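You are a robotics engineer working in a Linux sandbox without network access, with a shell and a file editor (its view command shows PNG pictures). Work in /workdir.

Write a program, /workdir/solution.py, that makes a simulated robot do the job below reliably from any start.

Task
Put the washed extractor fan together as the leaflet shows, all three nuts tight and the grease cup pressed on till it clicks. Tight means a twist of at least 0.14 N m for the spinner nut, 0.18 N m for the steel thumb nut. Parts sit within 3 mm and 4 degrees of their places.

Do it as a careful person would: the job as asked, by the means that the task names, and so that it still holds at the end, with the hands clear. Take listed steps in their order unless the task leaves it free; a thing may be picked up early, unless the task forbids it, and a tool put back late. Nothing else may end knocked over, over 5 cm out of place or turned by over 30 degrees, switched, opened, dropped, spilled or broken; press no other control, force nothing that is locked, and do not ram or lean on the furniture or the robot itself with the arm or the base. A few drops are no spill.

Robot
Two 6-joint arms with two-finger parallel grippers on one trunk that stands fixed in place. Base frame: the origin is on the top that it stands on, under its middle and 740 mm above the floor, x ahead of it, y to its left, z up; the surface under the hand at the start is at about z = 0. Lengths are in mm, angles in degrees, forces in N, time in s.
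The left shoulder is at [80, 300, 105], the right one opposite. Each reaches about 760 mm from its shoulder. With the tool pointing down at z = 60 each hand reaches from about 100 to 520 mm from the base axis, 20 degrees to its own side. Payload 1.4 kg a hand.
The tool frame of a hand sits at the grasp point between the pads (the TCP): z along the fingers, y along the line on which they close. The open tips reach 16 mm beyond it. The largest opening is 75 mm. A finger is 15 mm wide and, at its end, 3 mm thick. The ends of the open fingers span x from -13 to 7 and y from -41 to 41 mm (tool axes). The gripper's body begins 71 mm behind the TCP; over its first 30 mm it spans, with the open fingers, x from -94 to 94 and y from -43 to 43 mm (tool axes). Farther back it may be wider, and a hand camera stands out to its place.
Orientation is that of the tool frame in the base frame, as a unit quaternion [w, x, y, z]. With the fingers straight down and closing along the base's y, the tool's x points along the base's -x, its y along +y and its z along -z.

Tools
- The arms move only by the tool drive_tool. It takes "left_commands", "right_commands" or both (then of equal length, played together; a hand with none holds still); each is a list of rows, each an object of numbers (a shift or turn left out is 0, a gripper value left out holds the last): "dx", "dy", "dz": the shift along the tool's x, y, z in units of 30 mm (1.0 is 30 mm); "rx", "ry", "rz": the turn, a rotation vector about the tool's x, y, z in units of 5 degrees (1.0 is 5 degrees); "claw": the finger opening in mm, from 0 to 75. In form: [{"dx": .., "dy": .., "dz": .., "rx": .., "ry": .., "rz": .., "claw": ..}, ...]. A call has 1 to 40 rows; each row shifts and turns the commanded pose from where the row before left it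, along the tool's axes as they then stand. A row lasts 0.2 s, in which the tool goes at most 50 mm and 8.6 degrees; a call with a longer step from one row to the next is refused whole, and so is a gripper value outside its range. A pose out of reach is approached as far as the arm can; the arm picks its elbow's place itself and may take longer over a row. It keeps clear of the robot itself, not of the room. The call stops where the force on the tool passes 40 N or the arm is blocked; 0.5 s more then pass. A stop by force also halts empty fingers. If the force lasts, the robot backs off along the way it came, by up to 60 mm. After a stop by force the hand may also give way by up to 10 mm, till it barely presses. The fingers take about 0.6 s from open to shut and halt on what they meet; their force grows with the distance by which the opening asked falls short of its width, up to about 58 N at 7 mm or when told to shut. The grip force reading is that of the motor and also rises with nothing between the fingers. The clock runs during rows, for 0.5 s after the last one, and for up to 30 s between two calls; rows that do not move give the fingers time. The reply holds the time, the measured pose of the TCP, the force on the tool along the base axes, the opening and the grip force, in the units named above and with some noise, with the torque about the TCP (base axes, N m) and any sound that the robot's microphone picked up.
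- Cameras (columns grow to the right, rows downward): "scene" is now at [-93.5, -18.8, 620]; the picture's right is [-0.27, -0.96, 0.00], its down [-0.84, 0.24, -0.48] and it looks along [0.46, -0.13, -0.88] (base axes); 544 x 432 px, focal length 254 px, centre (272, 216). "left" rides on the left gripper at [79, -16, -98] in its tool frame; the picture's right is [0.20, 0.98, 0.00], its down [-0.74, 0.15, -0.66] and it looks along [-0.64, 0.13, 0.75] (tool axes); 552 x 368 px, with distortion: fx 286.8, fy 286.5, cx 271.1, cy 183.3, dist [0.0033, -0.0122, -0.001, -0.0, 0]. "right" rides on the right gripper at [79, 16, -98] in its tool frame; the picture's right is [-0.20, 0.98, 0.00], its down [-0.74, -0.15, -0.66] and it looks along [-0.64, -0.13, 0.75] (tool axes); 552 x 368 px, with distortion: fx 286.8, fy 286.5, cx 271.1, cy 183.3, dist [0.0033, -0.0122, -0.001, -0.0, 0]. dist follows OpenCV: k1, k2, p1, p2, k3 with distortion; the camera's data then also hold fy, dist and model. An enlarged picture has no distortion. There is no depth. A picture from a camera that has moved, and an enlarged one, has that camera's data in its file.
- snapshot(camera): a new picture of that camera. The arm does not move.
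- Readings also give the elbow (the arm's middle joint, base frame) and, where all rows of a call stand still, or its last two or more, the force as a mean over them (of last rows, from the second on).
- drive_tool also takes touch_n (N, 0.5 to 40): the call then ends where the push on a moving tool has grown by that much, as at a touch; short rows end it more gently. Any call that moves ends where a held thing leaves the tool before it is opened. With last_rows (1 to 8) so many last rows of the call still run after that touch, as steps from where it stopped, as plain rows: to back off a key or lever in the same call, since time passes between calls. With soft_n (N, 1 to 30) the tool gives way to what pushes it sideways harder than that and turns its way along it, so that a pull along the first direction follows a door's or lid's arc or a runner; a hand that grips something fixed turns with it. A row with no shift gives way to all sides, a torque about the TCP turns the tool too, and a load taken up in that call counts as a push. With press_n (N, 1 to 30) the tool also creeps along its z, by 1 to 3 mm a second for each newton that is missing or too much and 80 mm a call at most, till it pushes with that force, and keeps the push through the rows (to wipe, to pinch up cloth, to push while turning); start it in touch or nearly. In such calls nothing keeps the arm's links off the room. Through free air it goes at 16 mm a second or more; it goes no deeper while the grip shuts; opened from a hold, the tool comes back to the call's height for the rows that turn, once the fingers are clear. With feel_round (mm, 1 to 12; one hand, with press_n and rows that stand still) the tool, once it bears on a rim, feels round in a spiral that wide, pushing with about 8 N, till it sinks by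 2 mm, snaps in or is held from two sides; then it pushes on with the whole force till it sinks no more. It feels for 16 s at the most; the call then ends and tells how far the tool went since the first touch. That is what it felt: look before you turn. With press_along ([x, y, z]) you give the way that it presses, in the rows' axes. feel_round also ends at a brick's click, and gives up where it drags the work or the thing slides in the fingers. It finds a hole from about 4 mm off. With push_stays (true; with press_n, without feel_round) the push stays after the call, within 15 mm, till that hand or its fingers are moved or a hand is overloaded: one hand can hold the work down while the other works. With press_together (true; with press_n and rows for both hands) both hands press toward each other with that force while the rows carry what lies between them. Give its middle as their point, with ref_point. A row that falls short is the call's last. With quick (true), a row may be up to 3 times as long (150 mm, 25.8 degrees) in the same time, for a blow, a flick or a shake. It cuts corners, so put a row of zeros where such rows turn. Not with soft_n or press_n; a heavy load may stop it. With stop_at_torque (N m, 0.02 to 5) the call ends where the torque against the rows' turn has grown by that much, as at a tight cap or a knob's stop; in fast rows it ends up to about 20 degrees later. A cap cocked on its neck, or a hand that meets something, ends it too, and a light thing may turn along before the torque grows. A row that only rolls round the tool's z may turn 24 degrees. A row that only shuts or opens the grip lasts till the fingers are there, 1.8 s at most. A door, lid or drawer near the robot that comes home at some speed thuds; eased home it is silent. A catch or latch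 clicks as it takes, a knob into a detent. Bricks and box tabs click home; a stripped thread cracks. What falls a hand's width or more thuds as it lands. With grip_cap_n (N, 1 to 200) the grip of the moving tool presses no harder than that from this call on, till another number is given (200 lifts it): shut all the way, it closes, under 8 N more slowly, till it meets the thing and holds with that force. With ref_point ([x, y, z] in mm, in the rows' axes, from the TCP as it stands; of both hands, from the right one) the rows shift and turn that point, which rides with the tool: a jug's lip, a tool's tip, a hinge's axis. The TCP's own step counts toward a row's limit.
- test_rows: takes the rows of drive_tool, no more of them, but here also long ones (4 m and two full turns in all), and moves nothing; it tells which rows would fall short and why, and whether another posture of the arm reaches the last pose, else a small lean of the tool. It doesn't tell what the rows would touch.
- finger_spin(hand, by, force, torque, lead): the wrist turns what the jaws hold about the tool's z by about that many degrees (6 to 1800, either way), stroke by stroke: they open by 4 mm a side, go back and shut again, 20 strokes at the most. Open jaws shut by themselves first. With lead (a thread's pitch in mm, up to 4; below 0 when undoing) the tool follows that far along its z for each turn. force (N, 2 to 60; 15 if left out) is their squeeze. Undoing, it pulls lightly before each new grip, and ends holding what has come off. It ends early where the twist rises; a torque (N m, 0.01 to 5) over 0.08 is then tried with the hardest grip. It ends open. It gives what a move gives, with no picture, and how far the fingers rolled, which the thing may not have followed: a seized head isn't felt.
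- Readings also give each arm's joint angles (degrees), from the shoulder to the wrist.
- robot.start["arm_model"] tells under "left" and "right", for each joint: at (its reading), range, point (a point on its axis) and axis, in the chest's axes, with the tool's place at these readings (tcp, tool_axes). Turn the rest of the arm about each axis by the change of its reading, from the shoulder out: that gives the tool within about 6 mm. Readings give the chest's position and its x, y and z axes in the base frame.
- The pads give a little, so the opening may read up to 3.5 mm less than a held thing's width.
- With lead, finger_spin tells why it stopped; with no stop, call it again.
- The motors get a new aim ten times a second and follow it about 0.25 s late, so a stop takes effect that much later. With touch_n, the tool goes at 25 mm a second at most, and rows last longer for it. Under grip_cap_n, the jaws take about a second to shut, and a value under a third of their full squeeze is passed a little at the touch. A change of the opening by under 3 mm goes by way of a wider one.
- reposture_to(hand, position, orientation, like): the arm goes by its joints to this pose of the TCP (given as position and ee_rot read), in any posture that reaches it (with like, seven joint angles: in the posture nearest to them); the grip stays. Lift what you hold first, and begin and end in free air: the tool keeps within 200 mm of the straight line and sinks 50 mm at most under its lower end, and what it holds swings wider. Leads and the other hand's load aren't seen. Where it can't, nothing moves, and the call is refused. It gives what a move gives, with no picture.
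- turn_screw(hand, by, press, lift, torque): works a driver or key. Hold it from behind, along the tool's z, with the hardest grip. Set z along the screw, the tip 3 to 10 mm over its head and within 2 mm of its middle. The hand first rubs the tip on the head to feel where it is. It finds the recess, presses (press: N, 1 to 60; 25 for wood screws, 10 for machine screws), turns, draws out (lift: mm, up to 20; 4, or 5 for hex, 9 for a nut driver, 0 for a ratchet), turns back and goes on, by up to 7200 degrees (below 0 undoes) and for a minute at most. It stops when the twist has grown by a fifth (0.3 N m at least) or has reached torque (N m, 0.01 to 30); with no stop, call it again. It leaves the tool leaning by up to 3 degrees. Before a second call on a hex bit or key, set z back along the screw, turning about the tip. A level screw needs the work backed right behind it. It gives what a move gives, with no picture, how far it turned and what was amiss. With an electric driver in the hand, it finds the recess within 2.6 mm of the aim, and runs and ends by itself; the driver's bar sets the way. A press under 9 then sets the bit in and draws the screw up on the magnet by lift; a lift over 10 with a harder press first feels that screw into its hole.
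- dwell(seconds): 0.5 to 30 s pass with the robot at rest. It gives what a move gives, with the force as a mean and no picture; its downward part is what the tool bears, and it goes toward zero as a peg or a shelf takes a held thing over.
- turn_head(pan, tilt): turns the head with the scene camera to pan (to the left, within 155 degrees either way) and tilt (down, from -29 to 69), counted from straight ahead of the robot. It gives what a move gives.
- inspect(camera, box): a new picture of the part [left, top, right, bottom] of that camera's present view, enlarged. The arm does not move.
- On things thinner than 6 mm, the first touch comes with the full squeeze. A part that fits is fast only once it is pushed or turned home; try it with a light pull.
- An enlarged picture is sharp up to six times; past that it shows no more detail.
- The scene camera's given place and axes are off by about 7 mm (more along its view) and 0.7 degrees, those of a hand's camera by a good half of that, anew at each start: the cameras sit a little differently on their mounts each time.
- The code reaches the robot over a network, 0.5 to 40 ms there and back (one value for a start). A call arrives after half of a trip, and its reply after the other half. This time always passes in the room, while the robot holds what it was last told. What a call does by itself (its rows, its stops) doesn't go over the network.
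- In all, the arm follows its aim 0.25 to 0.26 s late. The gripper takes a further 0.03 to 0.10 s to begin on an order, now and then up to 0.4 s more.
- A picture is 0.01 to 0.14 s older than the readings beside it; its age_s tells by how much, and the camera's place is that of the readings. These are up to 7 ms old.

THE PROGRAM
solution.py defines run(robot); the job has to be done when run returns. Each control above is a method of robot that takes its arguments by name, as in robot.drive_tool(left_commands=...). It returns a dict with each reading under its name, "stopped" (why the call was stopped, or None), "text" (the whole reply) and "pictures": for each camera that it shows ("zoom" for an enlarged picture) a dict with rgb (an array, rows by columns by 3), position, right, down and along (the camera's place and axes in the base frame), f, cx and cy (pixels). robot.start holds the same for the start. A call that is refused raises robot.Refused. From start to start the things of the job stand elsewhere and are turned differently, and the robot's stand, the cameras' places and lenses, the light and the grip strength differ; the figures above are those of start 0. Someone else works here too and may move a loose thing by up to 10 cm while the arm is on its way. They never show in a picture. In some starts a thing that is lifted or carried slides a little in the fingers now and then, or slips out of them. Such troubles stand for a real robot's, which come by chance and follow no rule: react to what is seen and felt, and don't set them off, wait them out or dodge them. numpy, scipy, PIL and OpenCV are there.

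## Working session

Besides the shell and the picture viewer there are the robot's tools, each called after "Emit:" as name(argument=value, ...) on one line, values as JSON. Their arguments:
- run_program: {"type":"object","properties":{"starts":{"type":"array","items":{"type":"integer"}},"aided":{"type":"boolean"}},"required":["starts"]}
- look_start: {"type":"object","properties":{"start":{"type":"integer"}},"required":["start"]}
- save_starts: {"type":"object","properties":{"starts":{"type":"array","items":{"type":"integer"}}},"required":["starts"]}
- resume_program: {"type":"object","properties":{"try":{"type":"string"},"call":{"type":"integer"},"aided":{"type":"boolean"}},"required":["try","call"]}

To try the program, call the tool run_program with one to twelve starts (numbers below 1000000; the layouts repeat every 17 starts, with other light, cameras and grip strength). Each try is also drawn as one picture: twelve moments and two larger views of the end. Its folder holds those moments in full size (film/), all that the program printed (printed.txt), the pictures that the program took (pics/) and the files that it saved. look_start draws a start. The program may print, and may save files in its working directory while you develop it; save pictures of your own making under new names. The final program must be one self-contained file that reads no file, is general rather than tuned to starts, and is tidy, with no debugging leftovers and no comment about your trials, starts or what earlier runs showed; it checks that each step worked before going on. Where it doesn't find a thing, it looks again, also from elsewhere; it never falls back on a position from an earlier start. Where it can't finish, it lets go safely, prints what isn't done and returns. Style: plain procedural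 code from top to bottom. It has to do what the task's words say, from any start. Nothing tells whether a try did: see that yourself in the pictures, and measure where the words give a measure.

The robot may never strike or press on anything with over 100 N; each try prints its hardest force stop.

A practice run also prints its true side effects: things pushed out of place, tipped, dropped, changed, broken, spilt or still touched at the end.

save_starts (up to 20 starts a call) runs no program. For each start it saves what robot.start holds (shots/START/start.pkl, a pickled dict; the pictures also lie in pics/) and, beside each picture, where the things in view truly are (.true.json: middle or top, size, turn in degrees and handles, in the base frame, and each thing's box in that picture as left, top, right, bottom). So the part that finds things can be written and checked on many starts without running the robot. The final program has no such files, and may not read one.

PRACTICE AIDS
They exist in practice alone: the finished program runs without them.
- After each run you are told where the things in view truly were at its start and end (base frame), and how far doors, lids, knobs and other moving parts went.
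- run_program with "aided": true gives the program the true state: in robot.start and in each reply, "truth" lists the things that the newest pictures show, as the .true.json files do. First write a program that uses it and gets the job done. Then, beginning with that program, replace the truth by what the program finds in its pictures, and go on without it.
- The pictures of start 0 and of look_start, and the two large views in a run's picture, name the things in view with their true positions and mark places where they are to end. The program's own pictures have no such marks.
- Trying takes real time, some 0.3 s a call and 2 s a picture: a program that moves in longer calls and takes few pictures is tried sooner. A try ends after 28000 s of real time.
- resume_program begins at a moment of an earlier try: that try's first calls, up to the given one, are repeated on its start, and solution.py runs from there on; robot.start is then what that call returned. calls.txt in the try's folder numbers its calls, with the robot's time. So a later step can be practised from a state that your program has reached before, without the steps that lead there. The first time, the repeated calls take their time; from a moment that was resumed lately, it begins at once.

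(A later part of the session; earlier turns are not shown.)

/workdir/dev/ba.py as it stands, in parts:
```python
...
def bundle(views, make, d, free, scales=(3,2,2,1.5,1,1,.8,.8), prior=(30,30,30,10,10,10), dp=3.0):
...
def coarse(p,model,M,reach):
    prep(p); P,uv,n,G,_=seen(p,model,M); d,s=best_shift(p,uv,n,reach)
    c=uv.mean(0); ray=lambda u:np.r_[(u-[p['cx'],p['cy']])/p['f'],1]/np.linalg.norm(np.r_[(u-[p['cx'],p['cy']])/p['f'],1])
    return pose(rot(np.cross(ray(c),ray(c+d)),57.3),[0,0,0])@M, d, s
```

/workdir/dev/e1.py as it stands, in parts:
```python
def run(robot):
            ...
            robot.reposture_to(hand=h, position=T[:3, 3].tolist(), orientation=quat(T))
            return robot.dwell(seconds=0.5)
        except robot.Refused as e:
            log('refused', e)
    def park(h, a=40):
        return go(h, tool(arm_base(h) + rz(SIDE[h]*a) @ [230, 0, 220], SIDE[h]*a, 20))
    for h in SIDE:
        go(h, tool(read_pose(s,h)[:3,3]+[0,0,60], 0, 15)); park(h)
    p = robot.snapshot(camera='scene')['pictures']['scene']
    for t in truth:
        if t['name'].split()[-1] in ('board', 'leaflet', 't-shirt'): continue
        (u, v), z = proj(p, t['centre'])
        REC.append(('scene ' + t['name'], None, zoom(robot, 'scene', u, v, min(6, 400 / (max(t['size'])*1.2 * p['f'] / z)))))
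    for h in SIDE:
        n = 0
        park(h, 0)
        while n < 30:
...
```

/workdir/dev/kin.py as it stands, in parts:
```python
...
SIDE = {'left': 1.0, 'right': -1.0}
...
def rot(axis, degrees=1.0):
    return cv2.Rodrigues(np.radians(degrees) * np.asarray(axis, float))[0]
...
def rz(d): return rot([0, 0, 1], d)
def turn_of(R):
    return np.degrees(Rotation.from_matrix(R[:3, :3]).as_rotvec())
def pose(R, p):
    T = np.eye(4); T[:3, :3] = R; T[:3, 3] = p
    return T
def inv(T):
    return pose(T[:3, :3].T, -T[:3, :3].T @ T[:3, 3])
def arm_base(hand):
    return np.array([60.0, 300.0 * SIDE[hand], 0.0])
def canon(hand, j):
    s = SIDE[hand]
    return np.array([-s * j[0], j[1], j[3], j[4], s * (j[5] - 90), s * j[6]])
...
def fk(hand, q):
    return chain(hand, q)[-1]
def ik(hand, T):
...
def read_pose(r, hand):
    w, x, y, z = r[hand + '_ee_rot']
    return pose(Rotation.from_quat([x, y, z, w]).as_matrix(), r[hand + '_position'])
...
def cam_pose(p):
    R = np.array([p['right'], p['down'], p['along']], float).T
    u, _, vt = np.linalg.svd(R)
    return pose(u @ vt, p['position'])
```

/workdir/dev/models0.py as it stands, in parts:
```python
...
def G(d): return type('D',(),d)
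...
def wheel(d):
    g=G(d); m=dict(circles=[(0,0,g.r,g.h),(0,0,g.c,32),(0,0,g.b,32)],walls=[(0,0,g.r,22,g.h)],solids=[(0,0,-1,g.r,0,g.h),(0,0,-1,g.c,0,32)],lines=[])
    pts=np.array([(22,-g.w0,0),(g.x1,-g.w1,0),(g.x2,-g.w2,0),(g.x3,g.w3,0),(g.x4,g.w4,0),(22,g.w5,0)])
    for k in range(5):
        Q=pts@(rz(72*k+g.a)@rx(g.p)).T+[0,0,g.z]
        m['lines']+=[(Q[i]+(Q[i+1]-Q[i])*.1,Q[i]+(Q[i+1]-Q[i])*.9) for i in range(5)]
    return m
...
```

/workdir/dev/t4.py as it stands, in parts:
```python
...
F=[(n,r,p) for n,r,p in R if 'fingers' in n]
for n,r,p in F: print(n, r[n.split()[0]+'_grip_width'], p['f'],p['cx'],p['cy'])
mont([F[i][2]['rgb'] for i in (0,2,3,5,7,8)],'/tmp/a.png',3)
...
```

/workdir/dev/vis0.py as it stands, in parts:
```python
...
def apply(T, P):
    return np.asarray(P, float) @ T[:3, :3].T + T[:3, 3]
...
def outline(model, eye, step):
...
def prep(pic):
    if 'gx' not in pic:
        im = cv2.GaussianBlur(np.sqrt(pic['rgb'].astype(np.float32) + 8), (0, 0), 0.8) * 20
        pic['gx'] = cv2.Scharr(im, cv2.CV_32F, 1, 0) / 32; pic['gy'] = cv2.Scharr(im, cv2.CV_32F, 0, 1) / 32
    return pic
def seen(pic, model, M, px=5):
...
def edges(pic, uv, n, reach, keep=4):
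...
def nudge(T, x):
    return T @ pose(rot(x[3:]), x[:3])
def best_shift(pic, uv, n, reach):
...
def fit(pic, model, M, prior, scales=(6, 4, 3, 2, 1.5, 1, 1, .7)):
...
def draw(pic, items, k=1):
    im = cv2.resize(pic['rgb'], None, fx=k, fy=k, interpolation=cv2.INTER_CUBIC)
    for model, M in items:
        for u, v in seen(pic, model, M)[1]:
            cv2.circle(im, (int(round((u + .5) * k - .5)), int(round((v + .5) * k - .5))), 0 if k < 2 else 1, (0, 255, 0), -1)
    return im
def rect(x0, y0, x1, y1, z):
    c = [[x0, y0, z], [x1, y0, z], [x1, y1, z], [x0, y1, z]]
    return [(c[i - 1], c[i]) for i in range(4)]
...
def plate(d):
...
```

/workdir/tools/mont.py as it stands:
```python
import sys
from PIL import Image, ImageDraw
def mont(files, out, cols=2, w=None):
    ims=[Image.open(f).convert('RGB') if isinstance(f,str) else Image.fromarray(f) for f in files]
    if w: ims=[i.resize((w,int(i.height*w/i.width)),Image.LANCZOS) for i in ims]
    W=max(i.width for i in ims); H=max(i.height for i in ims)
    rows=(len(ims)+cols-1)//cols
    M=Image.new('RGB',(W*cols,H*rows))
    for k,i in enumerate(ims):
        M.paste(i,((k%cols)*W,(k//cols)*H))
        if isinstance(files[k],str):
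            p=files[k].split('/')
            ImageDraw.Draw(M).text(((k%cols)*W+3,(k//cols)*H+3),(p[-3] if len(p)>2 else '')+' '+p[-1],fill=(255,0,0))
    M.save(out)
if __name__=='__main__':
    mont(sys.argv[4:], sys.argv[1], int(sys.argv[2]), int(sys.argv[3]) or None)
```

View /tmp/a.png

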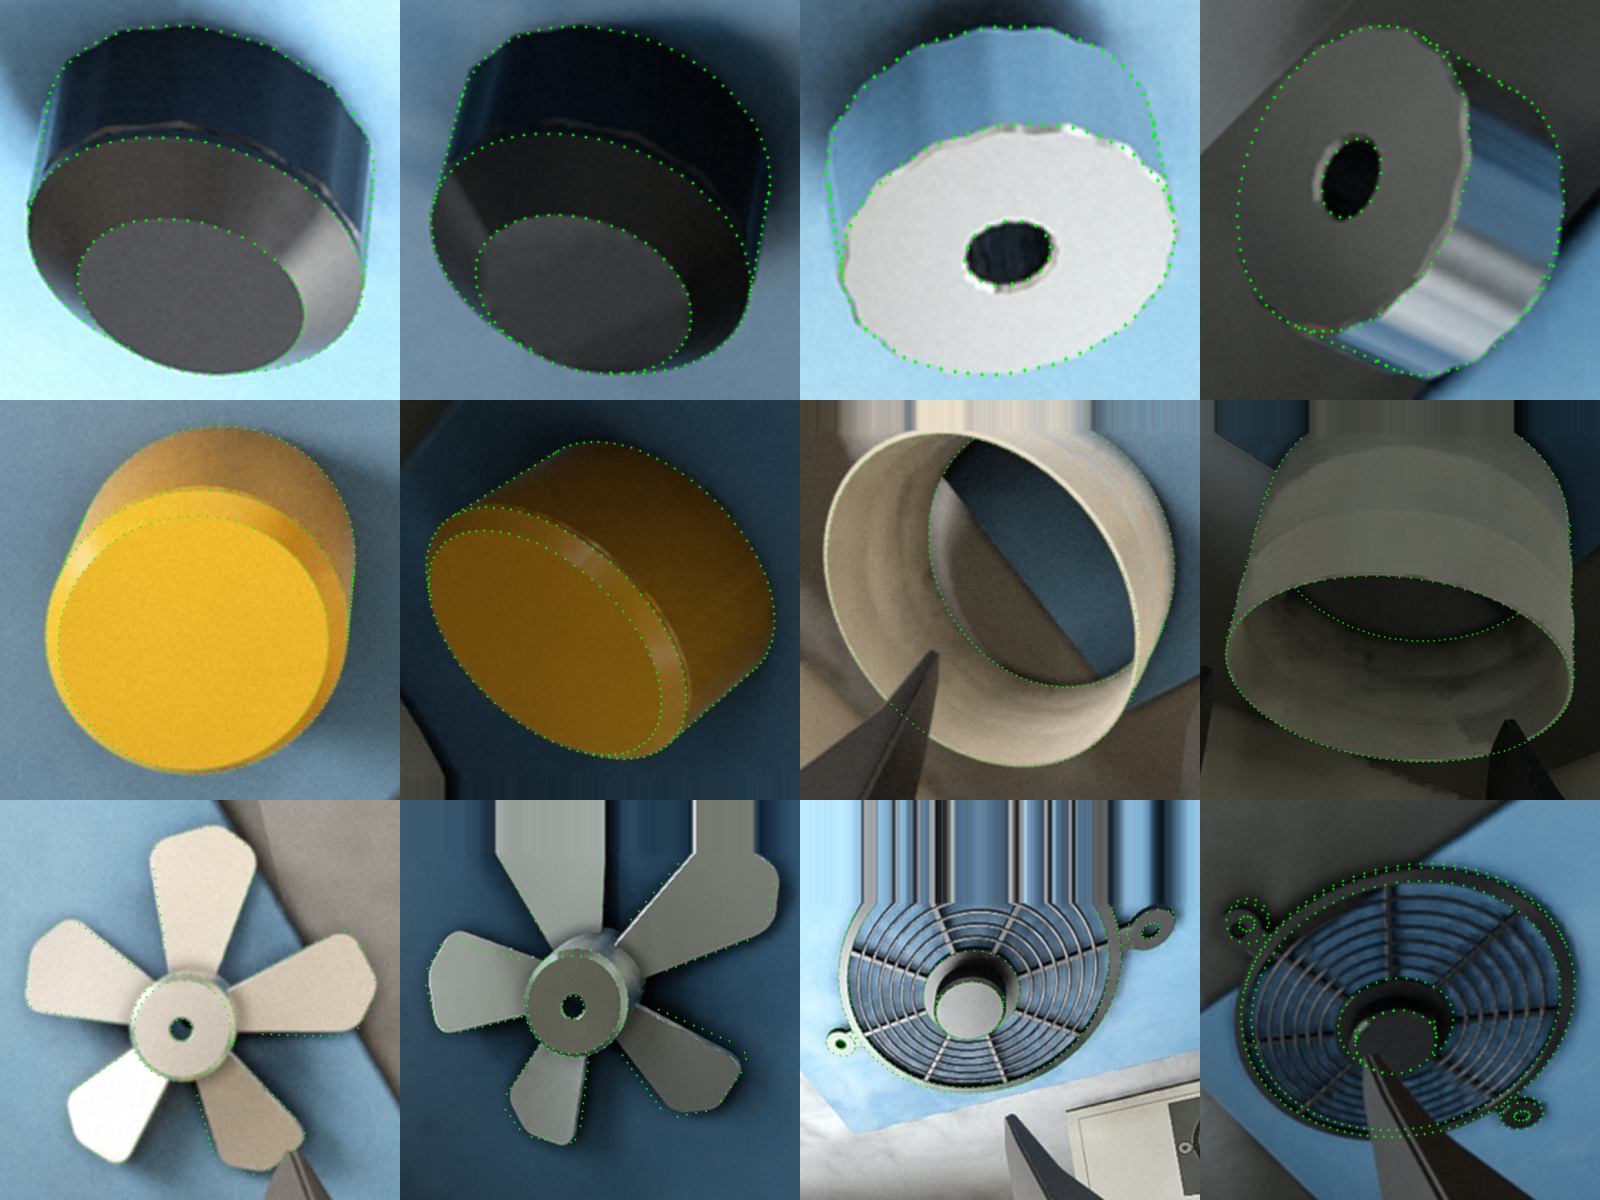

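```bash
cd /workdir/dev && cat > t7.py <<'EOF'
from models0 import *
XC={'left':pose(np.array([[0.2015,-0.7383,-0.6437],[0.9795,0.152,0.1324],[0.0001,-0.6571,0.7538]]),[78.8,-16.2,-97.2]),
    'right':pose(np.array([[-0.2036,-0.7382,-0.6431],[0.9791,-0.1531,-0.1342],[0.0006,-0.657,0.7539]]),[78.5,16.2,-97.7])}
for h in XC:
    u,_,vt=np.linalg.svd(XC[h][:3,:3]); XC[h][:3,:3]=u@vt; print(turn_of(XC[h]))
data={s:pickle.load(open(f'/workdir/runs/007_start{s}/rec.pkl','rb'))[1] for s in (0,8,11,15)}
for s in (4,21):
    t,R=pickle.load(open(f'/workdir/runs/006_start{s}/rec.pkl','rb'))
    data[s]=[(n,r,p,t[0]) for n,r,p in R if n in SIDE]
def getviews(name,make,d,thr=.3):
    views=[];meta=[]
    for s,R in data.items():
        for h,r,p,t in R:
            if t['name']!=name: continue
            p=dict(p)
            Rm=rz(t['yaw']); W=pose(Rm,np.array(t['centre'])-Rm@[0,0,t['size'][2]/2])
            C=cam_pose(p)
            if h=='left': C[:3,:3]=rot(rz(-r['left_joint angles'][0])@[0,3,1.4])@C[:3,:3]
            if len(seen(p,make(d),inv(C)@W)[0])<20: continue
            M,dd,sc=coarse(p,make(d),inv(C)@W,int(p['f']*.06))
            M,q=fit(p,make(d),M,[8,8,8,2,2,2])
            if q>thr: views.append([p,M]); meta.append((s,h,r,W))
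    return views,meta
d=dict(r=20,h=29.7,c=18,b=4.2,w0=8,w1=20,w2=9,w3=9,w4=20,w5=8,x1=62,x2=70,x3=70,x4=62,a=0,p=25,z=14)
best=None
for a in (0,6):
    views,meta=getviews('fan wheel',wheel,{**d,'a':a})
    e=bundle(views,wheel,{**d,'a':a},[k for k in d if k not in ('a','r')],prior=(5,5,5,.3,.3,.3),dp=1,scales=(5,4,3,3,2,2,1.5,1,1,1))
    print(len(views),np.mean([fit(p,wheel(e),M,[8,8,8,2,2,2],(1,.7))[1] for p,M in views]),{k:round(float(v),1) for k,v in e.items()})
def plate2(d):
    g=G(d); m=plate(d); m['lines']=rect(-g.hx,-g.hy,g.hx,g.hy,g.ez)+rect(-g.lx,g.ly0,g.lx,g.ly1,g.lz)
    m['circles']=[c if c[3]!=120 else (*c[:3],g.top) for c in m['circles']]
    return m
d={'t':10,'rr':77.2,'rz':15,'mr':33.5,'mr2':30,'mz':35.3,'mz2':31,'sr':3.75,'sz':74.6,'tz':89,'px':99,'pr':6.3,'pz':100.3,'lx':45.2,'ly0':-97.2,'ly1':-82.6,'tr':2.7,'hx':115,'hy':100,'ez':9.5,'lz':10.3,'top':119}
views,meta=getviews('fan motor plate',plate2,d,.4)
d=bundle(views,plate2,d,[k for k in d if k not in('px','pz')],scales=(1.5,1,1,.8,.8)); print(len(views),{k:round(float(v),2) for k,v in d.items()})
out=[]
for (p,M),(s,h,r,W) in zip(views,meta):
    M,q=fit(p,plate2(d),M,[20,20,20,5,5,5],(1.5,1,1,.7,.7)); out.append((s,h,r,W@inv(M),cam_pose(p),W))
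pickle.dump(out,open('poses2.pkl','wb'))
EOF
time python3 t7.py
cat > t8.py <<'EOF'
from ba import *
out=pickle.load(open('poses2.pkl','rb'))
XC={'left':pose(np.array([[0.2015,-0.7383,-0.6437],[0.9795,0.152,0.1324],[0.0001,-0.6571,0.7538]]),[78.8,-16.2,-97.2]),
    'right':pose(np.array([[-0.2036,-0.7382,-0.6431],[0.9791,-0.1531,-0.1342],[0.0006,-0.657,0.7539]]),[78.5,16.2,-97.7])}
for h in XC:
    u,_,vt=np.linalg.svd(XC[h][:3,:3]); XC[h][:3,:3]=u@vt
cal={}
for h in SIDE:
  for s in (0,8,11,15,4,21):
    rows=[o for o in out if o[0]==s and o[1]==h]; X0=XC[h]; c=rows[0][5][:3,3]+[0,0,40]
    B=pose(np.eye(3),arm_base(h))
    for src in ('cam','joint','pose'):
      Q=[{'cam':ik(h,o[4]@inv(X0))[0],'pose':ik(h,read_pose(o[2],h))[0],'joint':canon(h,o[2][h+'_joint angles'])}[src] for o in rows]
      Dq=[np.sign(Q[i]-(Q[i-1] if i else 0))*[1,0,0,0,0,0] for i in range(len(Q))]
      def res(x):
        r=[]
        for q,o,dq in zip(Q,rows,Dq):
            C=nudge(B,np.r_[x[12:17],0])@inv(B)@fk(h,q+x[:6]+x[17]*dq)@nudge(np.eye(4),x[6:12])@X0
            E=C@inv(o[3]); r.append(np.r_[apply(E,c)-c,turn_of(E)*4])
        return np.r_[np.ravel(r),x*.5/np.array([3]*6+[3]*3+[.5]*3+[20]*3+[2,2,1])]
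      x=np.zeros(18)
      for it in range(3):
        r=res(x); J=np.stack([(res(x+e*.01)-r)*100 for e in np.eye(18)],1)
        w=1/np.sqrt(1+(r/1.5)**2) if it else np.ones(len(r))
        x-=np.linalg.lstsq(J*w[:,None],r*w,rcond=None)[0]
      r=res(x)[:-18].reshape(-1,6)/[1,1,1,4,4,4]
      if s in(4,21) or src=='pose': print(h,s,src,np.sqrt((r**2).mean(0)), *(('off',x[:6],'cam',x[6:12],'base',x[12:]) if src=='pose' else ()))
    cal[h,s]=x
pickle.dump(cal,open('cal2.pkl','wb'))
EOF
python3 t8.py
```

```text
[-34.36 -28.02  74.77]
[-29.48 -36.3   96.84]
30 0.8431630325767716 {'r': 20.0, 'h': 31.6, 'c': 20.0, 'b': 4.1, 'w0': 10.9, 'w1': 21.8, 'w2': 5.1, 'w3': 7.5, 'w4': 21.9, 'w5': 10.8, 'x1': 61.6, 'x2': 71.8, 'x3': 69.0, 'x4': 63.3, 'a': 0.0, 'p': 22.6, 'z': 12.5}
29 0.8525239992835586 {'r': 20.0, 'h': 31.6, 'c': 20.0, 'b': 4.1, 'w0': 11.2, 'w1': 22.6, 'w2': 5.8, 'w3': 7.0, 'w4': 21.2, 'w5': 10.5, 'x1': 61.4, 'x2': 71.8, 'x3': 68.9, 'x4': 63.7, 'a': 6.0, 'p': 22.8, 'z': 12.8}
231 {'t': 11.0, 'rr': 77.21, 'rz': 13.98, 'mr': 33.74, 'mr2': 30.0, 'mz': 34.74, 'mz2': 30.38, 'sr': 3.74, 'sz': 74.19, 'tz': 88.78, 'px': 99.0, 'pr': 6.35, 'pz': 100.3, 'lx': 45.14, 'ly0': -97.77, 'ly1': -83.15, 'tr': 2.91, 'hx': 114.97, 'hy': 99.9, 'ez': 8.51, 'lz': 11.02, 'top': 118.8}
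left 0 pose [0.56 0.84 0.48 0.16 0.16 0.22] off [ 0.4   0.56  0.13 -2.52 -0.24 -0.95] cam [-0.19 -1.92 -2.01  0.22 -0.04  0.07] base [-10.39   1.94   0.78   1.19  -0.83  -0.15]
left 8 pose [0.4  0.38 0.5  0.08 0.13 0.13] off [-0.59 -0.55  0.36  2.57  2.05 -0.04] cam [ 4.4  -2.14 -4.65  0.16  0.03  0.04] base [12.97 -1.92 -7.3   0.5  -0.43 -0.14]
left 11 pose [0.38 0.28 0.5  0.12 0.09 0.1 ] off [-0.41  0.3   0.15  0.14  1.05  0.72] cam [ 0.23 -1.24 -0.85 -0.4   0.01  0.01] base [ 2.56  1.12 -4.1   0.26 -0.6  -0.13]
left 15 pose [0.51 0.4  0.46 0.11 0.1  0.11] off [-0.4  -0.08 -0.32 -1.12  1.45  2.18] cam [-2.36  4.87 -0.88 -0.49 -0.18 -0.14] base [-6.    0.31 -4.3   0.17 -0.08 -0.09]
left 4 cam [0.56 0.39 0.61 0.13 0.12 0.1 ]
left 4 joint [0.59 0.49 0.65 0.13 0.13 0.12]
left 4 pose [0.54 0.45 0.63 0.14 0.13 0.13] off [ 0.14 -0.19  1.37  2.47 -0.77  1.47] cam [-2.54 -0.09 -6.21 -0.14 -0.35 -0.04] base [15.59  2.68 -4.74  0.41 -0.56 -0.14]
left 21 cam [0.48 0.45 0.63 0.12 0.15 0.1 ]
left 21 joint [0.59 0.49 0.76 0.12 0.14 0.1 ]
left 21 pose [0.52 0.56 0.71 0.11 0.15 0.11] off [ 0.12 -0.12  1.37  2.48 -0.8   1.57] cam [ 3.38  1.65 -7.67 -0.18 -0.64 -0.08] base [15.72  3.05 -4.24  0.48 -0.65 -0.15]
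right 0 pose [0.35 0.46 0.62 0.11 0.15 0.12] off [ 0.54 -0.21 -0.04 -2.24 -0.47  2.1 ] cam [ 0.11 -1.24 -7.13 -0.14 -0.68 -0.03] base [-8.59 -0.61 -3.19 -0.53 -0.14 -0.11]
right 8 pose [0.4  0.36 0.33 0.11 0.12 0.07] off [-1.08  0.85 -0.07 -2.13  2.62  1.44] cam [-1.92  2.81 -4.81  0.26  0.13 -0.09] base [-9.47 -2.93 -3.1  -0.92 -1.02 -0.16]
right 11 pose [0.38 0.54 0.43 0.14 0.12 0.14] off [ 0.37 -0.53  0.66 -1.08 -1.3  -2.04] cam [  5.21  -0.83 -12.2    0.18  -0.06   0.07] base [-2.66 -1.55 -1.87 -0.71  0.17 -0.15]
right 15 pose [0.44 0.38 0.55 0.12 0.1  0.13] off [ 0.5  -0.5  -0.21  3.21 -0.62  0.78] cam [-0.85 -1.92  2.97  0.15  0.34  0.02] base [13.52 -2.21 -7.22 -1.26 -0.1  -0.12]
right 4 cam [0.39 0.52 0.46 0.12 0.1  0.1 ]
right 4 joint [0.38 0.48 0.56 0.13 0.1  0.09]
right 4 pose [0.44 0.54 0.52 0.13 0.12 0.11] off [ 0.03 -0.05  0.28 -0.69  0.96 -0.76] cam [ 5.08 -2.86 -7.6   0.46 -0.15  0.08] base [-0.15 -3.71 -4.79 -0.6  -0.41 -0.13]
right 21 cam [0.36 0.48 0.4  0.09 0.11 0.11]
right 21 joint [0.5  0.53 0.63 0.12 0.11 0.1 ]
right 21 pose [0.4  0.49 0.47 0.1  0.12 0.11] off [ 0.09 -0.11  0.38 -0.73  0.93 -0.75] cam [ 1.06 -3.3  -7.22 -0.1   0.05  0.08] base [ 0.29 -3.68 -5.47 -0.52 -0.49 -0.14]
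real	1m23.507s
user	1m20.433s
sys	0m2.082s
```

```bash
cd /workdir/dev
cat > t9.py <<'EOF'
from models0 import *
XC={'left':pose(rot([-34.36,-28.02,74.77]),[78.8,-16.2,-97.2]),'right':pose(rot([-29.48,-36.3,96.84]),[78.5,16.2,-97.7])}
cal=pickle.load(open('cal2.pkl','rb'))
groups={}
for s in (0,8,11,15):
    for h,r,p,t in pickle.load(open(f'/workdir/runs/007_start{s}/rec.pkl','rb'))[1]:
        if t['name']=='fingers': groups.setdefault((h,s),[]).append((prep(p),r[h+'_grip_width']))
for s in (4,21):
    for n,r,p in pickle.load(open(f'/workdir/runs/006_start{s}/rec.pkl','rb'))[1]:
        h=n.split()[0]
        if 'fingers' in n and r[h+'_grip_width']>5: groups.setdefault((h,s),[]).append((prep(p),r[h+'_grip_width']))
def fingers(d,w,h):
    g=G(d); L=[]
    for s in (1,-1):
        f=lambda x,y,z:[x+g.cx*((w-75)/75)+g.cxx*((w-75)/75)**2,s*(w/2+y),z]
        L+=[(f(g.ax,g.ay,12),f(g.bx,g.by,-8)),(f(g.cx_,g.cy,-14),f(g.dx,g.dy,-48))]
        if w/2-s*XC[h][1,3]>4:
            L+=[(f(g.ex,0,14),f(g.fx,g.fy,-25)),(f(-4,0,16),f(3,0,16))]
        else: L+=[(f(g.gx,0,12),f(g.hx,g.hy,-45))]
        L+=[(f(g.tx,.3,g.tz),f(g.tx,1.8,g.tz))]
    return dict(lines=L)
d=dict(ax=5.5,ay=2.5,bx=7,by=6,cx_=7.5,cy=8,dx=10,dy=21,ex=-7,fx=-36,fy=0,gx=5.5,hx=10,hy=1,tx=5,tz=15,cx=0,cxx=0)
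free=[k for k in d]
X={}
for key,V in groups.items():
    h=key[0]; best=(-1,None)
    for depth in range(-10,11,2):
        M=pose(np.eye(3),[0,0,depth])@inv(XC[h]); p,w=V[0]
        P,uv,n,_,_=seen(p,fingers(d,w,h),M); sh,sc=best_shift(p,uv,n,50)
        if sc>best[0]: best=(sc,pose(np.eye(3),[*(sh*118/p['f']),0])@M)
    X[key]=best[1]
for it,sc in enumerate((6,6,5,4,4,3,3,2,2,2,1.5,1.5,1,1,1,.8,.8,.8)):
    nk=len(groups)*6; N=nk+len(free); A=np.eye(N)*(1 if it>1 else 1e4); b=np.zeros(N); rs=[]
    for gi,(key,V) in enumerate(groups.items()):
        h=key[0]; M=X[key]; E=M@XC[h]; L=1/np.array([3,3,3,.3,.3,.3])**2*10
        A[gi*6:gi*6+6,gi*6:gi*6+6]=np.diag(L); b[gi*6:gi*6+6]=-L*np.r_[E[:3,3],turn_of(E)]
        for p,w in V:
            P,uv,n,_,ok=seen(p,fingers(d,w,h),M); eye=inv(M)[:3,3]; step=5*np.linalg.norm(eye)/p['f']
            off,wt=edges(p,uv,n,int(2.5*sc+2)); J=np.zeros((len(P),N))
            for j,e in enumerate(np.eye(6)): J[:,gi*6+j]=((pix(p,apply(nudge(np.eye(4),e*.01)@M,P))-uv)*n).sum(1)*100
            for j,name in enumerate(free):
                for eps in (1e-4,-1e-4):
                    P2=outline(fingers({**d,name:d[name]+eps},w,h),eye,step)[0]
                    if len(P2)==len(ok): break
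                J[:,nk+j]=((pix(p,apply(M,P2[ok]))-uv)*n).sum(1)/eps
            k=wt*np.exp(-.5*(off/sc)**2); tot=k.sum(1); aim=(k*off).sum(1)/(tot+1e-9); W=tot/(tot+.2)/sc**2
            A+=J.T@(J*W[:,None]); b+=J.T@(W*aim); rs.append((tot>.2).mean())
    y=np.linalg.solve(A,b)
    for gi,key in enumerate(groups): X[key]=nudge(np.eye(4),y[gi*6:gi*6+6])@X[key]
    for j,name in enumerate(free): d[name]+=y[nk+j]
print(np.mean(rs),{k:round(float(v),2) for k,v in d.items()})
D=[]
for key in groups:
    C=inv(X[key]); C2=nudge(np.eye(4),cal[key][6:12])@XC[key[0]]
    print(key,C[:3,3]-XC[key[0]][:3,3],turn_of(C@inv(XC[key[0]])),'| handeye',C2[:3,3]-XC[key[0]][:3,3],cal[key][9:12]); D.append(C[:3,3]-C2[:3,3])
print(np.mean(D,0),np.std(D,0))
mont([draw(groups[k][i][0],[(fingers(d,groups[k][i][1],k[0]),X[k])],1.5) for k,i in ((('left',8),0),(('right',11),2))],'/tmp/a.png',2)
EOF
time python3 t9.py
```

```text
0.9561064479220855 {'ax': 4.71, 'ay': 3.59, 'bx': 4.63, 'by': 7.18, 'cx_': 4.8, 'cy': 8.9, 'dx': 4.8, 'dy': 23.11, 'ex': -9.66, 'fx': -43.23, 'fy': 1.56, 'gx': 1.0, 'hx': 6.2, 'hy': 2.83, 'tx': 6.4, 'tz': 13.68, 'cx': 0.53, 'cxx': 0.27}
('left', 0) [-2.51 -1.45  3.38] [0.2  0.14 0.05] | handeye [-0.1  -1.46 -2.01] [ 0.22 -0.04  0.07]
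('right', 0) [ 0.2  -1.54 -2.55] [-0.12 -0.46 -0.15] | handeye [ 1.28 -1.52 -6.23] [-0.14 -0.68 -0.03]
('left', 8) [ 3.29 -2.13  0.54] [ 0.17  0.08 -0.05] | handeye [ 4.36 -1.8  -4.74] [0.16 0.03 0.04]
('right', 8) [-2.94  3.84  1.74] [0.19 0.07 0.13] | handeye [-2.12  3.12 -4.92] [ 0.26  0.13 -0.09]
('left', 11) [-0.67 -1.6   2.32] [-0.37  0.09  0.09] | handeye [ 0.21 -1.91 -0.75] [-0.4   0.01  0.01]
('right', 11) [ 4.02 -1.25 -6.64] [ 0.12  0.1  -0.23] | handeye [  5.29  -0.43 -12.07] [ 0.18 -0.06  0.07]
('left', 15) [-3.08  3.22  2.45] [-0.48 -0.03 -0.41] | handeye [-2.09  3.86 -0.48] [-0.49 -0.18 -0.14]
('right', 15) [-2.05 -1.42  7.06] [ 0.11  0.37 -0.13] | handeye [-1.43 -1.65  2.55] [0.15 0.34 0.02]
('left', 4) [-3.3  -0.59 -0.78] [-0.16 -0.09  0.06] | handeye [-1.97 -0.39 -5.69] [-0.14 -0.35 -0.04]
('right', 4) [ 3.93 -2.82 -1.74] [ 0.39 -0.04 -0.18] | handeye [ 5.32 -1.97 -7.26] [ 0.46 -0.15  0.08]
('left', 21) [ 3.01  0.94 -2.59] [-0.19 -0.3  -0.02] | handeye [ 4.45  1.24 -6.73] [-0.18 -0.64 -0.08]
('right', 21) [ 0.2  -4.35 -1.46] [-0.14  0.09 -0.26] | handeye [ 0.95 -3.37 -7.32] [-0.1   0.05  0.08]
[-1.17 -0.24  4.78] [0.45 0.5  1.09]
real	0m13.391s
user	0m20.988s
sys	0m0.344s
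```

View /tmp/a.png

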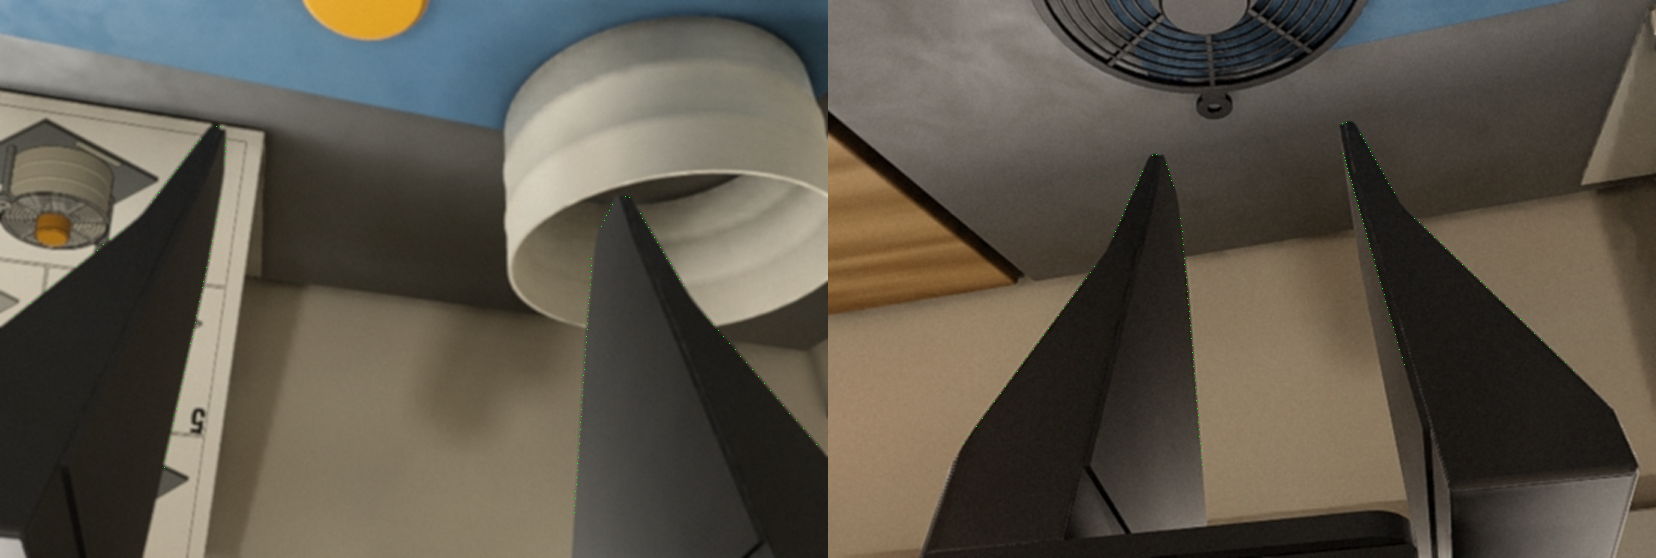

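```bash
cd /workdir/dev && cat > t10.py <<'EOF'
from ba import *
for s in (0,8,11,15):
    R=pickle.load(open(f'/workdir/runs/007_start{s}/rec.pkl','rb'))[1]
    for h in SIDE:
        rows=[r for hh,r,p,t in R if hh==h and 'cmd' in r]
        C=np.array([ik(h,r['cmd'])[0] for r in rows]); Q=np.array([canon(h,r[h+'_joint angles']) for r in rows])
        Q2=np.array([ik(h,read_pose(r,h))[0] for r in rows])
        D=np.sign(np.diff(C,axis=0)); E=(Q-C)[1:]
        o=[np.linalg.lstsq(np.c_[np.ones(len(D)),D[:,j]],E[:,j],rcond=None) for j in range(6)]
        print(s,h,'bias',np.array([x[0][0] for x in o]),'fric',np.array([x[0][1] for x in o]),'res',np.array([np.sqrt(x[1][0]/len(D)) for x in o]))
print((Q-Q2).std(0), np.std([fk(h,q)[:3,3]-r[h+'_position'] for q,r in zip(Q,rows)],0))
EOF
python3 t10.py
```

```text
0 left bias [-0.05 -0.05  0.13 -0.08  0.03 -0.01] fric [-0.26 -0.58 -0.56 -0.44 -0.42 -0.28] res [0.11 0.22 0.27 0.18 0.2  0.17]
0 right bias [ 0.01 -0.08  0.15 -0.04  0.03  0.01] fric [-0.22 -0.49 -0.58 -0.31 -0.44 -0.38] res [0.14 0.25 0.26 0.25 0.18 0.14]
8 left bias [ 0.03 -0.    0.09 -0.01  0.01 -0.04] fric [-0.17 -0.51 -0.52 -0.36 -0.38 -0.34] res [0.12 0.18 0.19 0.23 0.21 0.17]
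8 right bias [ 0.05  0.03  0.02 -0.01 -0.05 -0.  ] fric [-0.22 -0.56 -0.55 -0.29 -0.45 -0.35] res [0.14 0.19 0.34 0.25 0.19 0.16]
11 left bias [-0.04 -0.04  0.14 -0.05  0.02  0.01] fric [-0.26 -0.58 -0.57 -0.39 -0.39 -0.41] res [0.12 0.26 0.3  0.27 0.18 0.15]
11 right bias [ 0.04  0.    0.04 -0.03 -0.01  0.02] fric [-0.22 -0.54 -0.48 -0.26 -0.45 -0.3 ] res [0.09 0.2  0.22 0.19 0.14 0.14]
15 left bias [ 0.    0.03  0.04 -0.02 -0.03 -0.  ] fric [-0.2  -0.49 -0.52 -0.36 -0.38 -0.36] res [0.1  0.21 0.22 0.23 0.19 0.13]
15 right bias [ 0.02  0.    0.1   0.03 -0.02 -0.05] fric [-0.23 -0.62 -0.6  -0.17 -0.43 -0.41] res [0.12 0.3  0.29 0.31 0.17 0.15]
[0.04 0.07 0.1  0.08 0.06 0.05] [0.25 0.19 0.26]
```

```bash
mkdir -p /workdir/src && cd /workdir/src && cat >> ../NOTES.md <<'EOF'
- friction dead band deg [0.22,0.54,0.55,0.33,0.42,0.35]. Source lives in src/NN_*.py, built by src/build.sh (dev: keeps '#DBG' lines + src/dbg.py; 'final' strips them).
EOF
cat > 10_geom.py <<'EOF'
"""Puts the extractor fan together: spacer, wheel, spinner nut, cowl, guard, thumb nuts, grease cup.

Every part is found by fitting its outline to the edges in pictures. The arms' readings are
corrected by a calibration made at the start against the motor plate. Poses are 4 x 4 matrices,
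lengths are in mm and angles in degrees.
"""
import itertools

import cv2
import numpy as np
from scipy.spatial.transform import Rotation

S = {}  # all that is known of the robot and the things, filled by run()

SIDE = {'left': 1.0, 'right': -1.0}
OTHER = {'left': 'right', 'right': 'left'}
UP = np.array([0.0, 0.0, 1.0])
DOWN = np.diag([-1.0, 1.0, -1.0])
TCP_FROM_WRIST = np.array([44.0, 0.0, 166.3])
UPPER_ARM, FOREARM = 264.0, np.array([-60.0, 0.0, 245.0])


# ---------------------------------------------------------------- geometry

def norm(v):
    return np.linalg.norm(v, axis=-1)


def unit(v):
    return np.asarray(v, float) / (norm(v)[..., None] + 1e-12)


def wrap(angle, period=360.0):
    return (angle + period / 2) % period - period / 2


def heading(v):
    return float(np.degrees(np.arctan2(v[1], v[0])))


def rot(vector):
    return cv2.Rodrigues(np.radians(np.asarray(vector, float)))[0]


def rx(angle):
    return rot([angle, 0, 0])


def ry(angle):
    return rot([0, angle, 0])


def rz(angle):
    return rot([0, 0, angle])


def turn_of(T):
    return np.degrees(Rotation.from_matrix(T[:3, :3]).as_rotvec())


def swing(a, b):
    """The shortest rotation that takes direction a to direction b."""
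    axis = np.cross(unit(a), unit(b))
    if norm(axis) < 1e-9:
        axis = np.cross(a, [0.6, 0.8, 0.0]) * 1e-9
    return rot(unit(axis * 1e9) * np.degrees(np.arctan2(norm(axis), unit(a) @ unit(b))))


def tilt_of(T, up=UP):
    return float(np.degrees(np.arccos(np.clip(T[:3, 2] @ up, -1, 1))))


def pose(R=np.eye(3), p=(0, 0, 0)):
    T = np.eye(4)
    T[:3, :3], T[:3, 3] = R, p
    return T


def shift(x=0.0, y=0.0, z=0.0):
    return pose(p=(x, y, z))


def step(x):
    """The pose of a small shift x[:3] and turn x[3:]."""
    return pose(rot(x[3:6]), x[:3])


def inv(T):
    return pose(T[:3, :3].T, -T[:3, :3].T @ T[:3, 3])


def apply(T, points):
    return np.asarray(points, float) @ T[:3, :3].T + T[:3, 3]


def blend(A, B, t):
    return pose(A[:3, :3] @ rot(t * turn_of(inv(A) @ B)), A[:3, 3] + t * (B[:3, 3] - A[:3, 3]))


def ring(radius, z, count, x=0.0, y=0.0):
    a = np.linspace(0, 2 * np.pi, count, endpoint=False)
    return np.stack([x + radius * np.cos(a), y + radius * np.sin(a), np.full(count, float(z))], 1)


# ---------------------------------------------------------------- the arms' kinematics
# Joints q: swivel, shoulder, elbow, wrist pitch, wrist side lean, roll.

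def arm_base(hand):
    return np.array([60.0, 300.0 * SIDE[hand], 0.0])


def links(hand, q):
    shoulder = pose(rz(q[0]), arm_base(hand)) @ pose(ry(q[1]), [20, 0, 105])
    elbow = shoulder @ pose(ry(q[2]), [0, 0, UPPER_ARM])
    wrist = elbow @ pose(ry(q[3] - 180), FOREARM)
    flange = wrist @ pose(rx(q[4]) @ rz(q[5]) @ DOWN, [0, 0, -74])
    return shoulder, elbow, wrist, flange, flange @ pose(p=TCP_FROM_WRIST)


def forward(hand, q):
    return links(hand, q)[-1]


def inverse(hand, T):
    """Joints for a tool pose as the motors read it; out of reach, the elbow comes out straight."""
    flange = T[:3, 3] - T[:3, :3] @ TCP_FROM_WRIST - arm_base(hand)
    swivel = heading(flange)
    M = rz(-swivel) @ T[:3, :3] @ DOWN
    pitch = np.arctan2(M[0, 2], M[2, 2])
    out = norm(flange[:2]) + 74 * np.sin(pitch) - 20
    high = flange[2] + 74 * np.cos(pitch) - 105
    fore = norm(FOREARM)
    bend = np.arccos(np.clip((out ** 2 + high ** 2 - UPPER_ARM ** 2 - fore ** 2) / (2 * UPPER_ARM * fore), -1, 1))
    shoulder = np.arctan2(out, high) - np.arctan2(fore * np.sin(bend), UPPER_ARM + fore * np.cos(bend))
    elbow = bend - np.arctan2(FOREARM[0], FOREARM[2])
    rest = [shoulder, elbow, pitch + np.pi - shoulder - elbow,
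            np.arcsin(np.clip(-M[1, 2], -1, 1)), np.arctan2(M[1, 0], M[1, 1])]
    return np.array([swivel, *np.degrees(rest)])


def leeway(q):
    """How far the joints are from the nearest end of their ranges."""
    return min(140 - abs(q[0]), q[1] + 88, 118 - q[1], 175 - q[2], (q[2] - 28) / 2,
               88 - abs(q[3]), 88 - abs(q[4]), 118 - abs(q[5]))


def true_tool(hand, q, errors=None):
    """Where the tool truly is. errors: six joint offsets, the arm's footing, the tool's seat."""
    e = S['errors'][hand] if errors is None else errors
    base = pose(p=arm_base(hand))
    return base @ step(e[6:12]) @ inv(base) @ forward(hand, q + e[:6]) @ step(e[12:18])


def joints_for(hand, T):
    """The joint readings at which the tool truly has pose T."""
    e, base = S['errors'][hand], pose(p=arm_base(hand))
    return inverse(hand, base @ inv(step(e[6:12])) @ inv(base) @ T @ inv(step(e[12:18]))) - e[:6]


def joints_now(hand):
    return S['q'][hand] + [S['play'][hand], 0, 0, 0, 0, 0]


def tool_now(hand):
    return true_tool(hand, joints_now(hand))


EOF
cat > 20_models.py <<'EOF'
# ---------------------------------------------------------------- the shapes of things
# circles: (x, y, radius, z); walls: (x, y, radius, foot, top); lines: pairs of points;
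# solids, which hide what is behind them: (x, y, inner radius, radius, foot, top).

def rectangle(x0, y0, x1, y1, z):
    corners = [(x0, y0, z), (x1, y0, z), (x1, y1, z), (x0, y1, z)]
    return [(corners[i - 1], corners[i]) for i in range(4)]


def repeated(lines, count):
    return [tuple(np.array(line) @ rz(360 * k / count).T) for k in range(count) for line in lines]


BOARD_TOP, STUD_X = 8.0, 99.0
BLADE = np.array([(24, -11.4, 0), (58, -21, 0), (63, -19.6, 0), (70.5, -7, 0), (68.7, 8.5, 0),
                  (64, 20.3, 0), (59, 20.7, 0), (24, 11.3, 0)]) @ rx(22.7).T + [0, 0, 11]
POSTS = (STUD_X, -STUD_X)
SHAPES = {
    'board': dict(radius=478, height=8, lines=rectangle(-160, -450, 160, 450, 7.5)),
    'plate': dict(
        radius=152, height=120,
        circles=[(0, 0, 77.2, 15.2), (0, 0, 33.7, 12.2), (0, 0, 33.7, 31.6), (0, 0, 30, 36),
                 (0, 0, 3.75, 75.4), (0, 0, 2, 90)]
        + [(x, 0, r, z) for x in POSTS for r, z in ((6.35, 12.2), (6.35, 101.5), (2, 120))],
        walls=[(0, 0, 33.7, 12, 31.6), (0, 0, 3.75, 36, 75.4), (0, 0, 2.9, 76, 88.5)]
        + [(x, 0, r, a, b) for x in POSTS for r, a, b in ((6.35, 12, 101.5), (2.9, 102, 118.5))],
        lines=rectangle(-115, -100, 115, 100, 9.7) + rectangle(-45.1, -97.8, 45.1, -83.1, 12.2),
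        solids=[(0, 0, -9, 33.7, 12.2, 31.6), (0, 0, -9, 30, 12, 36), (0, 0, -9, 3.75, 36, 75.4), (0, 0, -9, 2.9, 75, 89)]
        + [(x, 0, -9, r, a, b) for x in POSTS for r, a, b in ((6.35, 12.2, 101.5), (2.9, 101, 119))]),
    'spacer': dict(
        radius=12, height=10,
        circles=[(0, 0, 12, 0.3), (0, 0, 12, 9.5), (0, 0, 5.4, 10), (0, 0, 4.4, 8.8)],
        walls=[(0, 0, 12, 0.5, 9.5)],
        solids=[(0, 0, -9, 12, 0.3, 8.8), (0, 0, 5.4, 12, 0.3, 9.5)]),
    'wheel': dict(
        radius=72, height=32,
        circles=[(0, 0, 20, 29.8), (0, 0, 18, 32), (0, 0, 4.2, 32)],
        walls=[(0, 0, 20, 20, 29.8)],
        lines=repeated([BLADE[i:i + 2] for i in (0, 2, 4, 6)], 5),
        solids=[(0, 0, -9, 20, 0, 29.8), (0, 0, -9, 18, 0, 32)],
        veils=[(0, 0, -9, 72, 3, 20)]),
    'spinner': dict(
        radius=15, height=20,
        circles=[(0, 0, 14.7, 0.6), (0, 0, 14.5, 15), (0, 0, 9.9, 20)],
        walls=[(0, 0, 14.7, 0.6, 14)],
        solids=[(0, 0, -9, 14.6, 0.6, 15), (0, 0, -9, 9.9, 0.6, 20)]),
    'cowl': dict(
        radius=82.5, height=90,
        circles=[(0, 0, 80, 0), (0, 0, 80, 90)],
        walls=[(0, 0, 80.8, 2, 88)],
        solids=[(0, 0, 80, 80, 0, 90)]),
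    'guard': dict(
        radius=110, height=20,
        circles=[(0, 0, 85, 4.3), (0, 0, 85, 0), (0, 0, 79, 4.3), (0, 0, 20.3, 20.2), (0, 0, 29.9, 5)]
        + [(x, 0, r, z) for x in POSTS for r, z in ((11, 5), (11, 0), (4, 5))],
        walls=[(0, 0, 20.4, 5, 19)],
        lines=repeated([((32, y, 4), (77, y, 4)) for y in (-1.5, 1.5)], 8),
        solids=[(0, 0, -9, 20.3, 0, 20.2), (0, 0, 79, 85, 0, 4.3)] + [(x, 0, 4, 11, 0, 5) for x in POSTS],
        veils=[(0, 0, -9, 85, 0, 4.3)]),
    'thumb': dict(
        radius=13, height=16,
        circles=[(0, 0, 12.7, 5.6), (0, 0, 12.7, 16), (0, 0, 3.25, 16), (0, 0, 7, 0)],
        walls=[(0, 0, 12.7, 5.6, 16)],
        solids=[(0, 0, -9, 12.7, 5.6, 16), (0, 0, -9, 7, 0, 16)]),
    'cup': dict(
        radius=27, height=32,
        circles=[(0, 0, 27, 0.4), (0, 0, 27, 28.9), (0, 0, 24, 32)],
        walls=[(0, 0, 27, 0.4, 28.9)],
        solids=[(0, 0, -9, 27, 0.4, 28.9), (0, 0, -9, 24, 0.4, 32)]),
}
CAMERA_MOUNT = {'left': pose(rot([-34.36, -28.02, 74.77]), [79.5, -16.2, -97.2]),
                'right': pose(rot([-29.48, -36.3, 96.84]), [79.5, 16.2, -97.7])}
FINGER_TIP = np.array([-0.5, 0.0, 16.0])
FINGER_SLICES = [(-7, 6, 3, 16), (-30, 6, 7.5, -11), (-68, 6, 28, -60), (-75, 6, 28, -75)]  # x from, x to, thickness, z


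def finger_shape(hand, opening):
    """The fingers' edges that the hand's camera sees."""
    lines = []
    for side in (1, -1):
        edges = [((5.9, 3.6, 12), (5.8, 7.2, -8)), ((6, 8.9, -14), (6, 23.1, -48)), ((7.6, 0.3, 13.7), (7.6, 1.8, 13.7))]
        if opening / 2 - side * CAMERA_MOUNT[hand][1, 3] > 4:
            edges += [((-8.5, 0, 14), (-42, 1.55, -25)), ((-2.8, 0, 16), (4.2, 0, 16))]
        else:
            edges += [((2.2, 0, 12), (7.4, 2.8, -45))]
        lines += [(np.array(edge) + [-0.1, opening / 2, 0]) * [1, side, 1] for edge in edges]
    return dict(lines=lines)


def finger_blocks(opening):
    """The corners of the convex pieces that make up the two fingers."""
    return [np.array([(x, side * (opening / 2 + y), z) for x0, x1, thick, z in pair for x in (x0, x1) for y in (0, thick)])
            for side in (1, -1) for pair in zip(FINGER_SLICES, FINGER_SLICES[1:])]


def kind(name):
    return name.split()[0]


def shape_of(name):
    return SHAPES[kind(name)]


def cover(name):
    """A shape that only hides what lies behind it."""
    return dict(veils=shape_of(name)['solids'] + shape_of(name).get('veils', []))


def hull(name):
    shape = shape_of(name)
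    if name == 'plate':
        return np.array([a for a, _ in shape['lines'][:4]] + [(x, 0, 120) for x in POSTS])
    radius = 85 if name == 'guard' else shape['radius']
    count = 8 if radius < 30 else 24
    ears = [ring(11, 0, 6, x) for x in POSTS] if name == 'guard' else []
    inner = [ring(r, 0, 16) for r in (20, 45, 65)] if name in ('guard', 'wheel') else []
    return np.vstack([ring(radius, 0, count), ring(radius, shape['height'], count)] + ears + inner)


def middle(name, T):
    return apply(T, [0, 0, shape_of(name)['height'] / 2])


EOF
cat > 30_vision.py <<'EOF'
# ---------------------------------------------------------------- pictures and outline fitting

def pixels(picture, points):
    """Image places of points given in the camera's frame."""
    return points[..., :2] / np.maximum(points[..., 2:], 5.0) * picture['f'] + [picture['cx'], picture['cy']]


def ray(picture, uv):
    uv = (np.asarray(uv, float) - [picture['cx'], picture['cy']]) / picture['f']
    return np.concatenate([uv, np.ones(uv.shape[:-1] + (1,))], -1)


def project(picture, points):
    return pixels(picture, apply(inv(picture['pose']), points))


def at_height(picture, uv, z):
    way, eye = ray(picture, uv) @ picture['pose'][:3, :3].T, picture['pose'][:3, 3]
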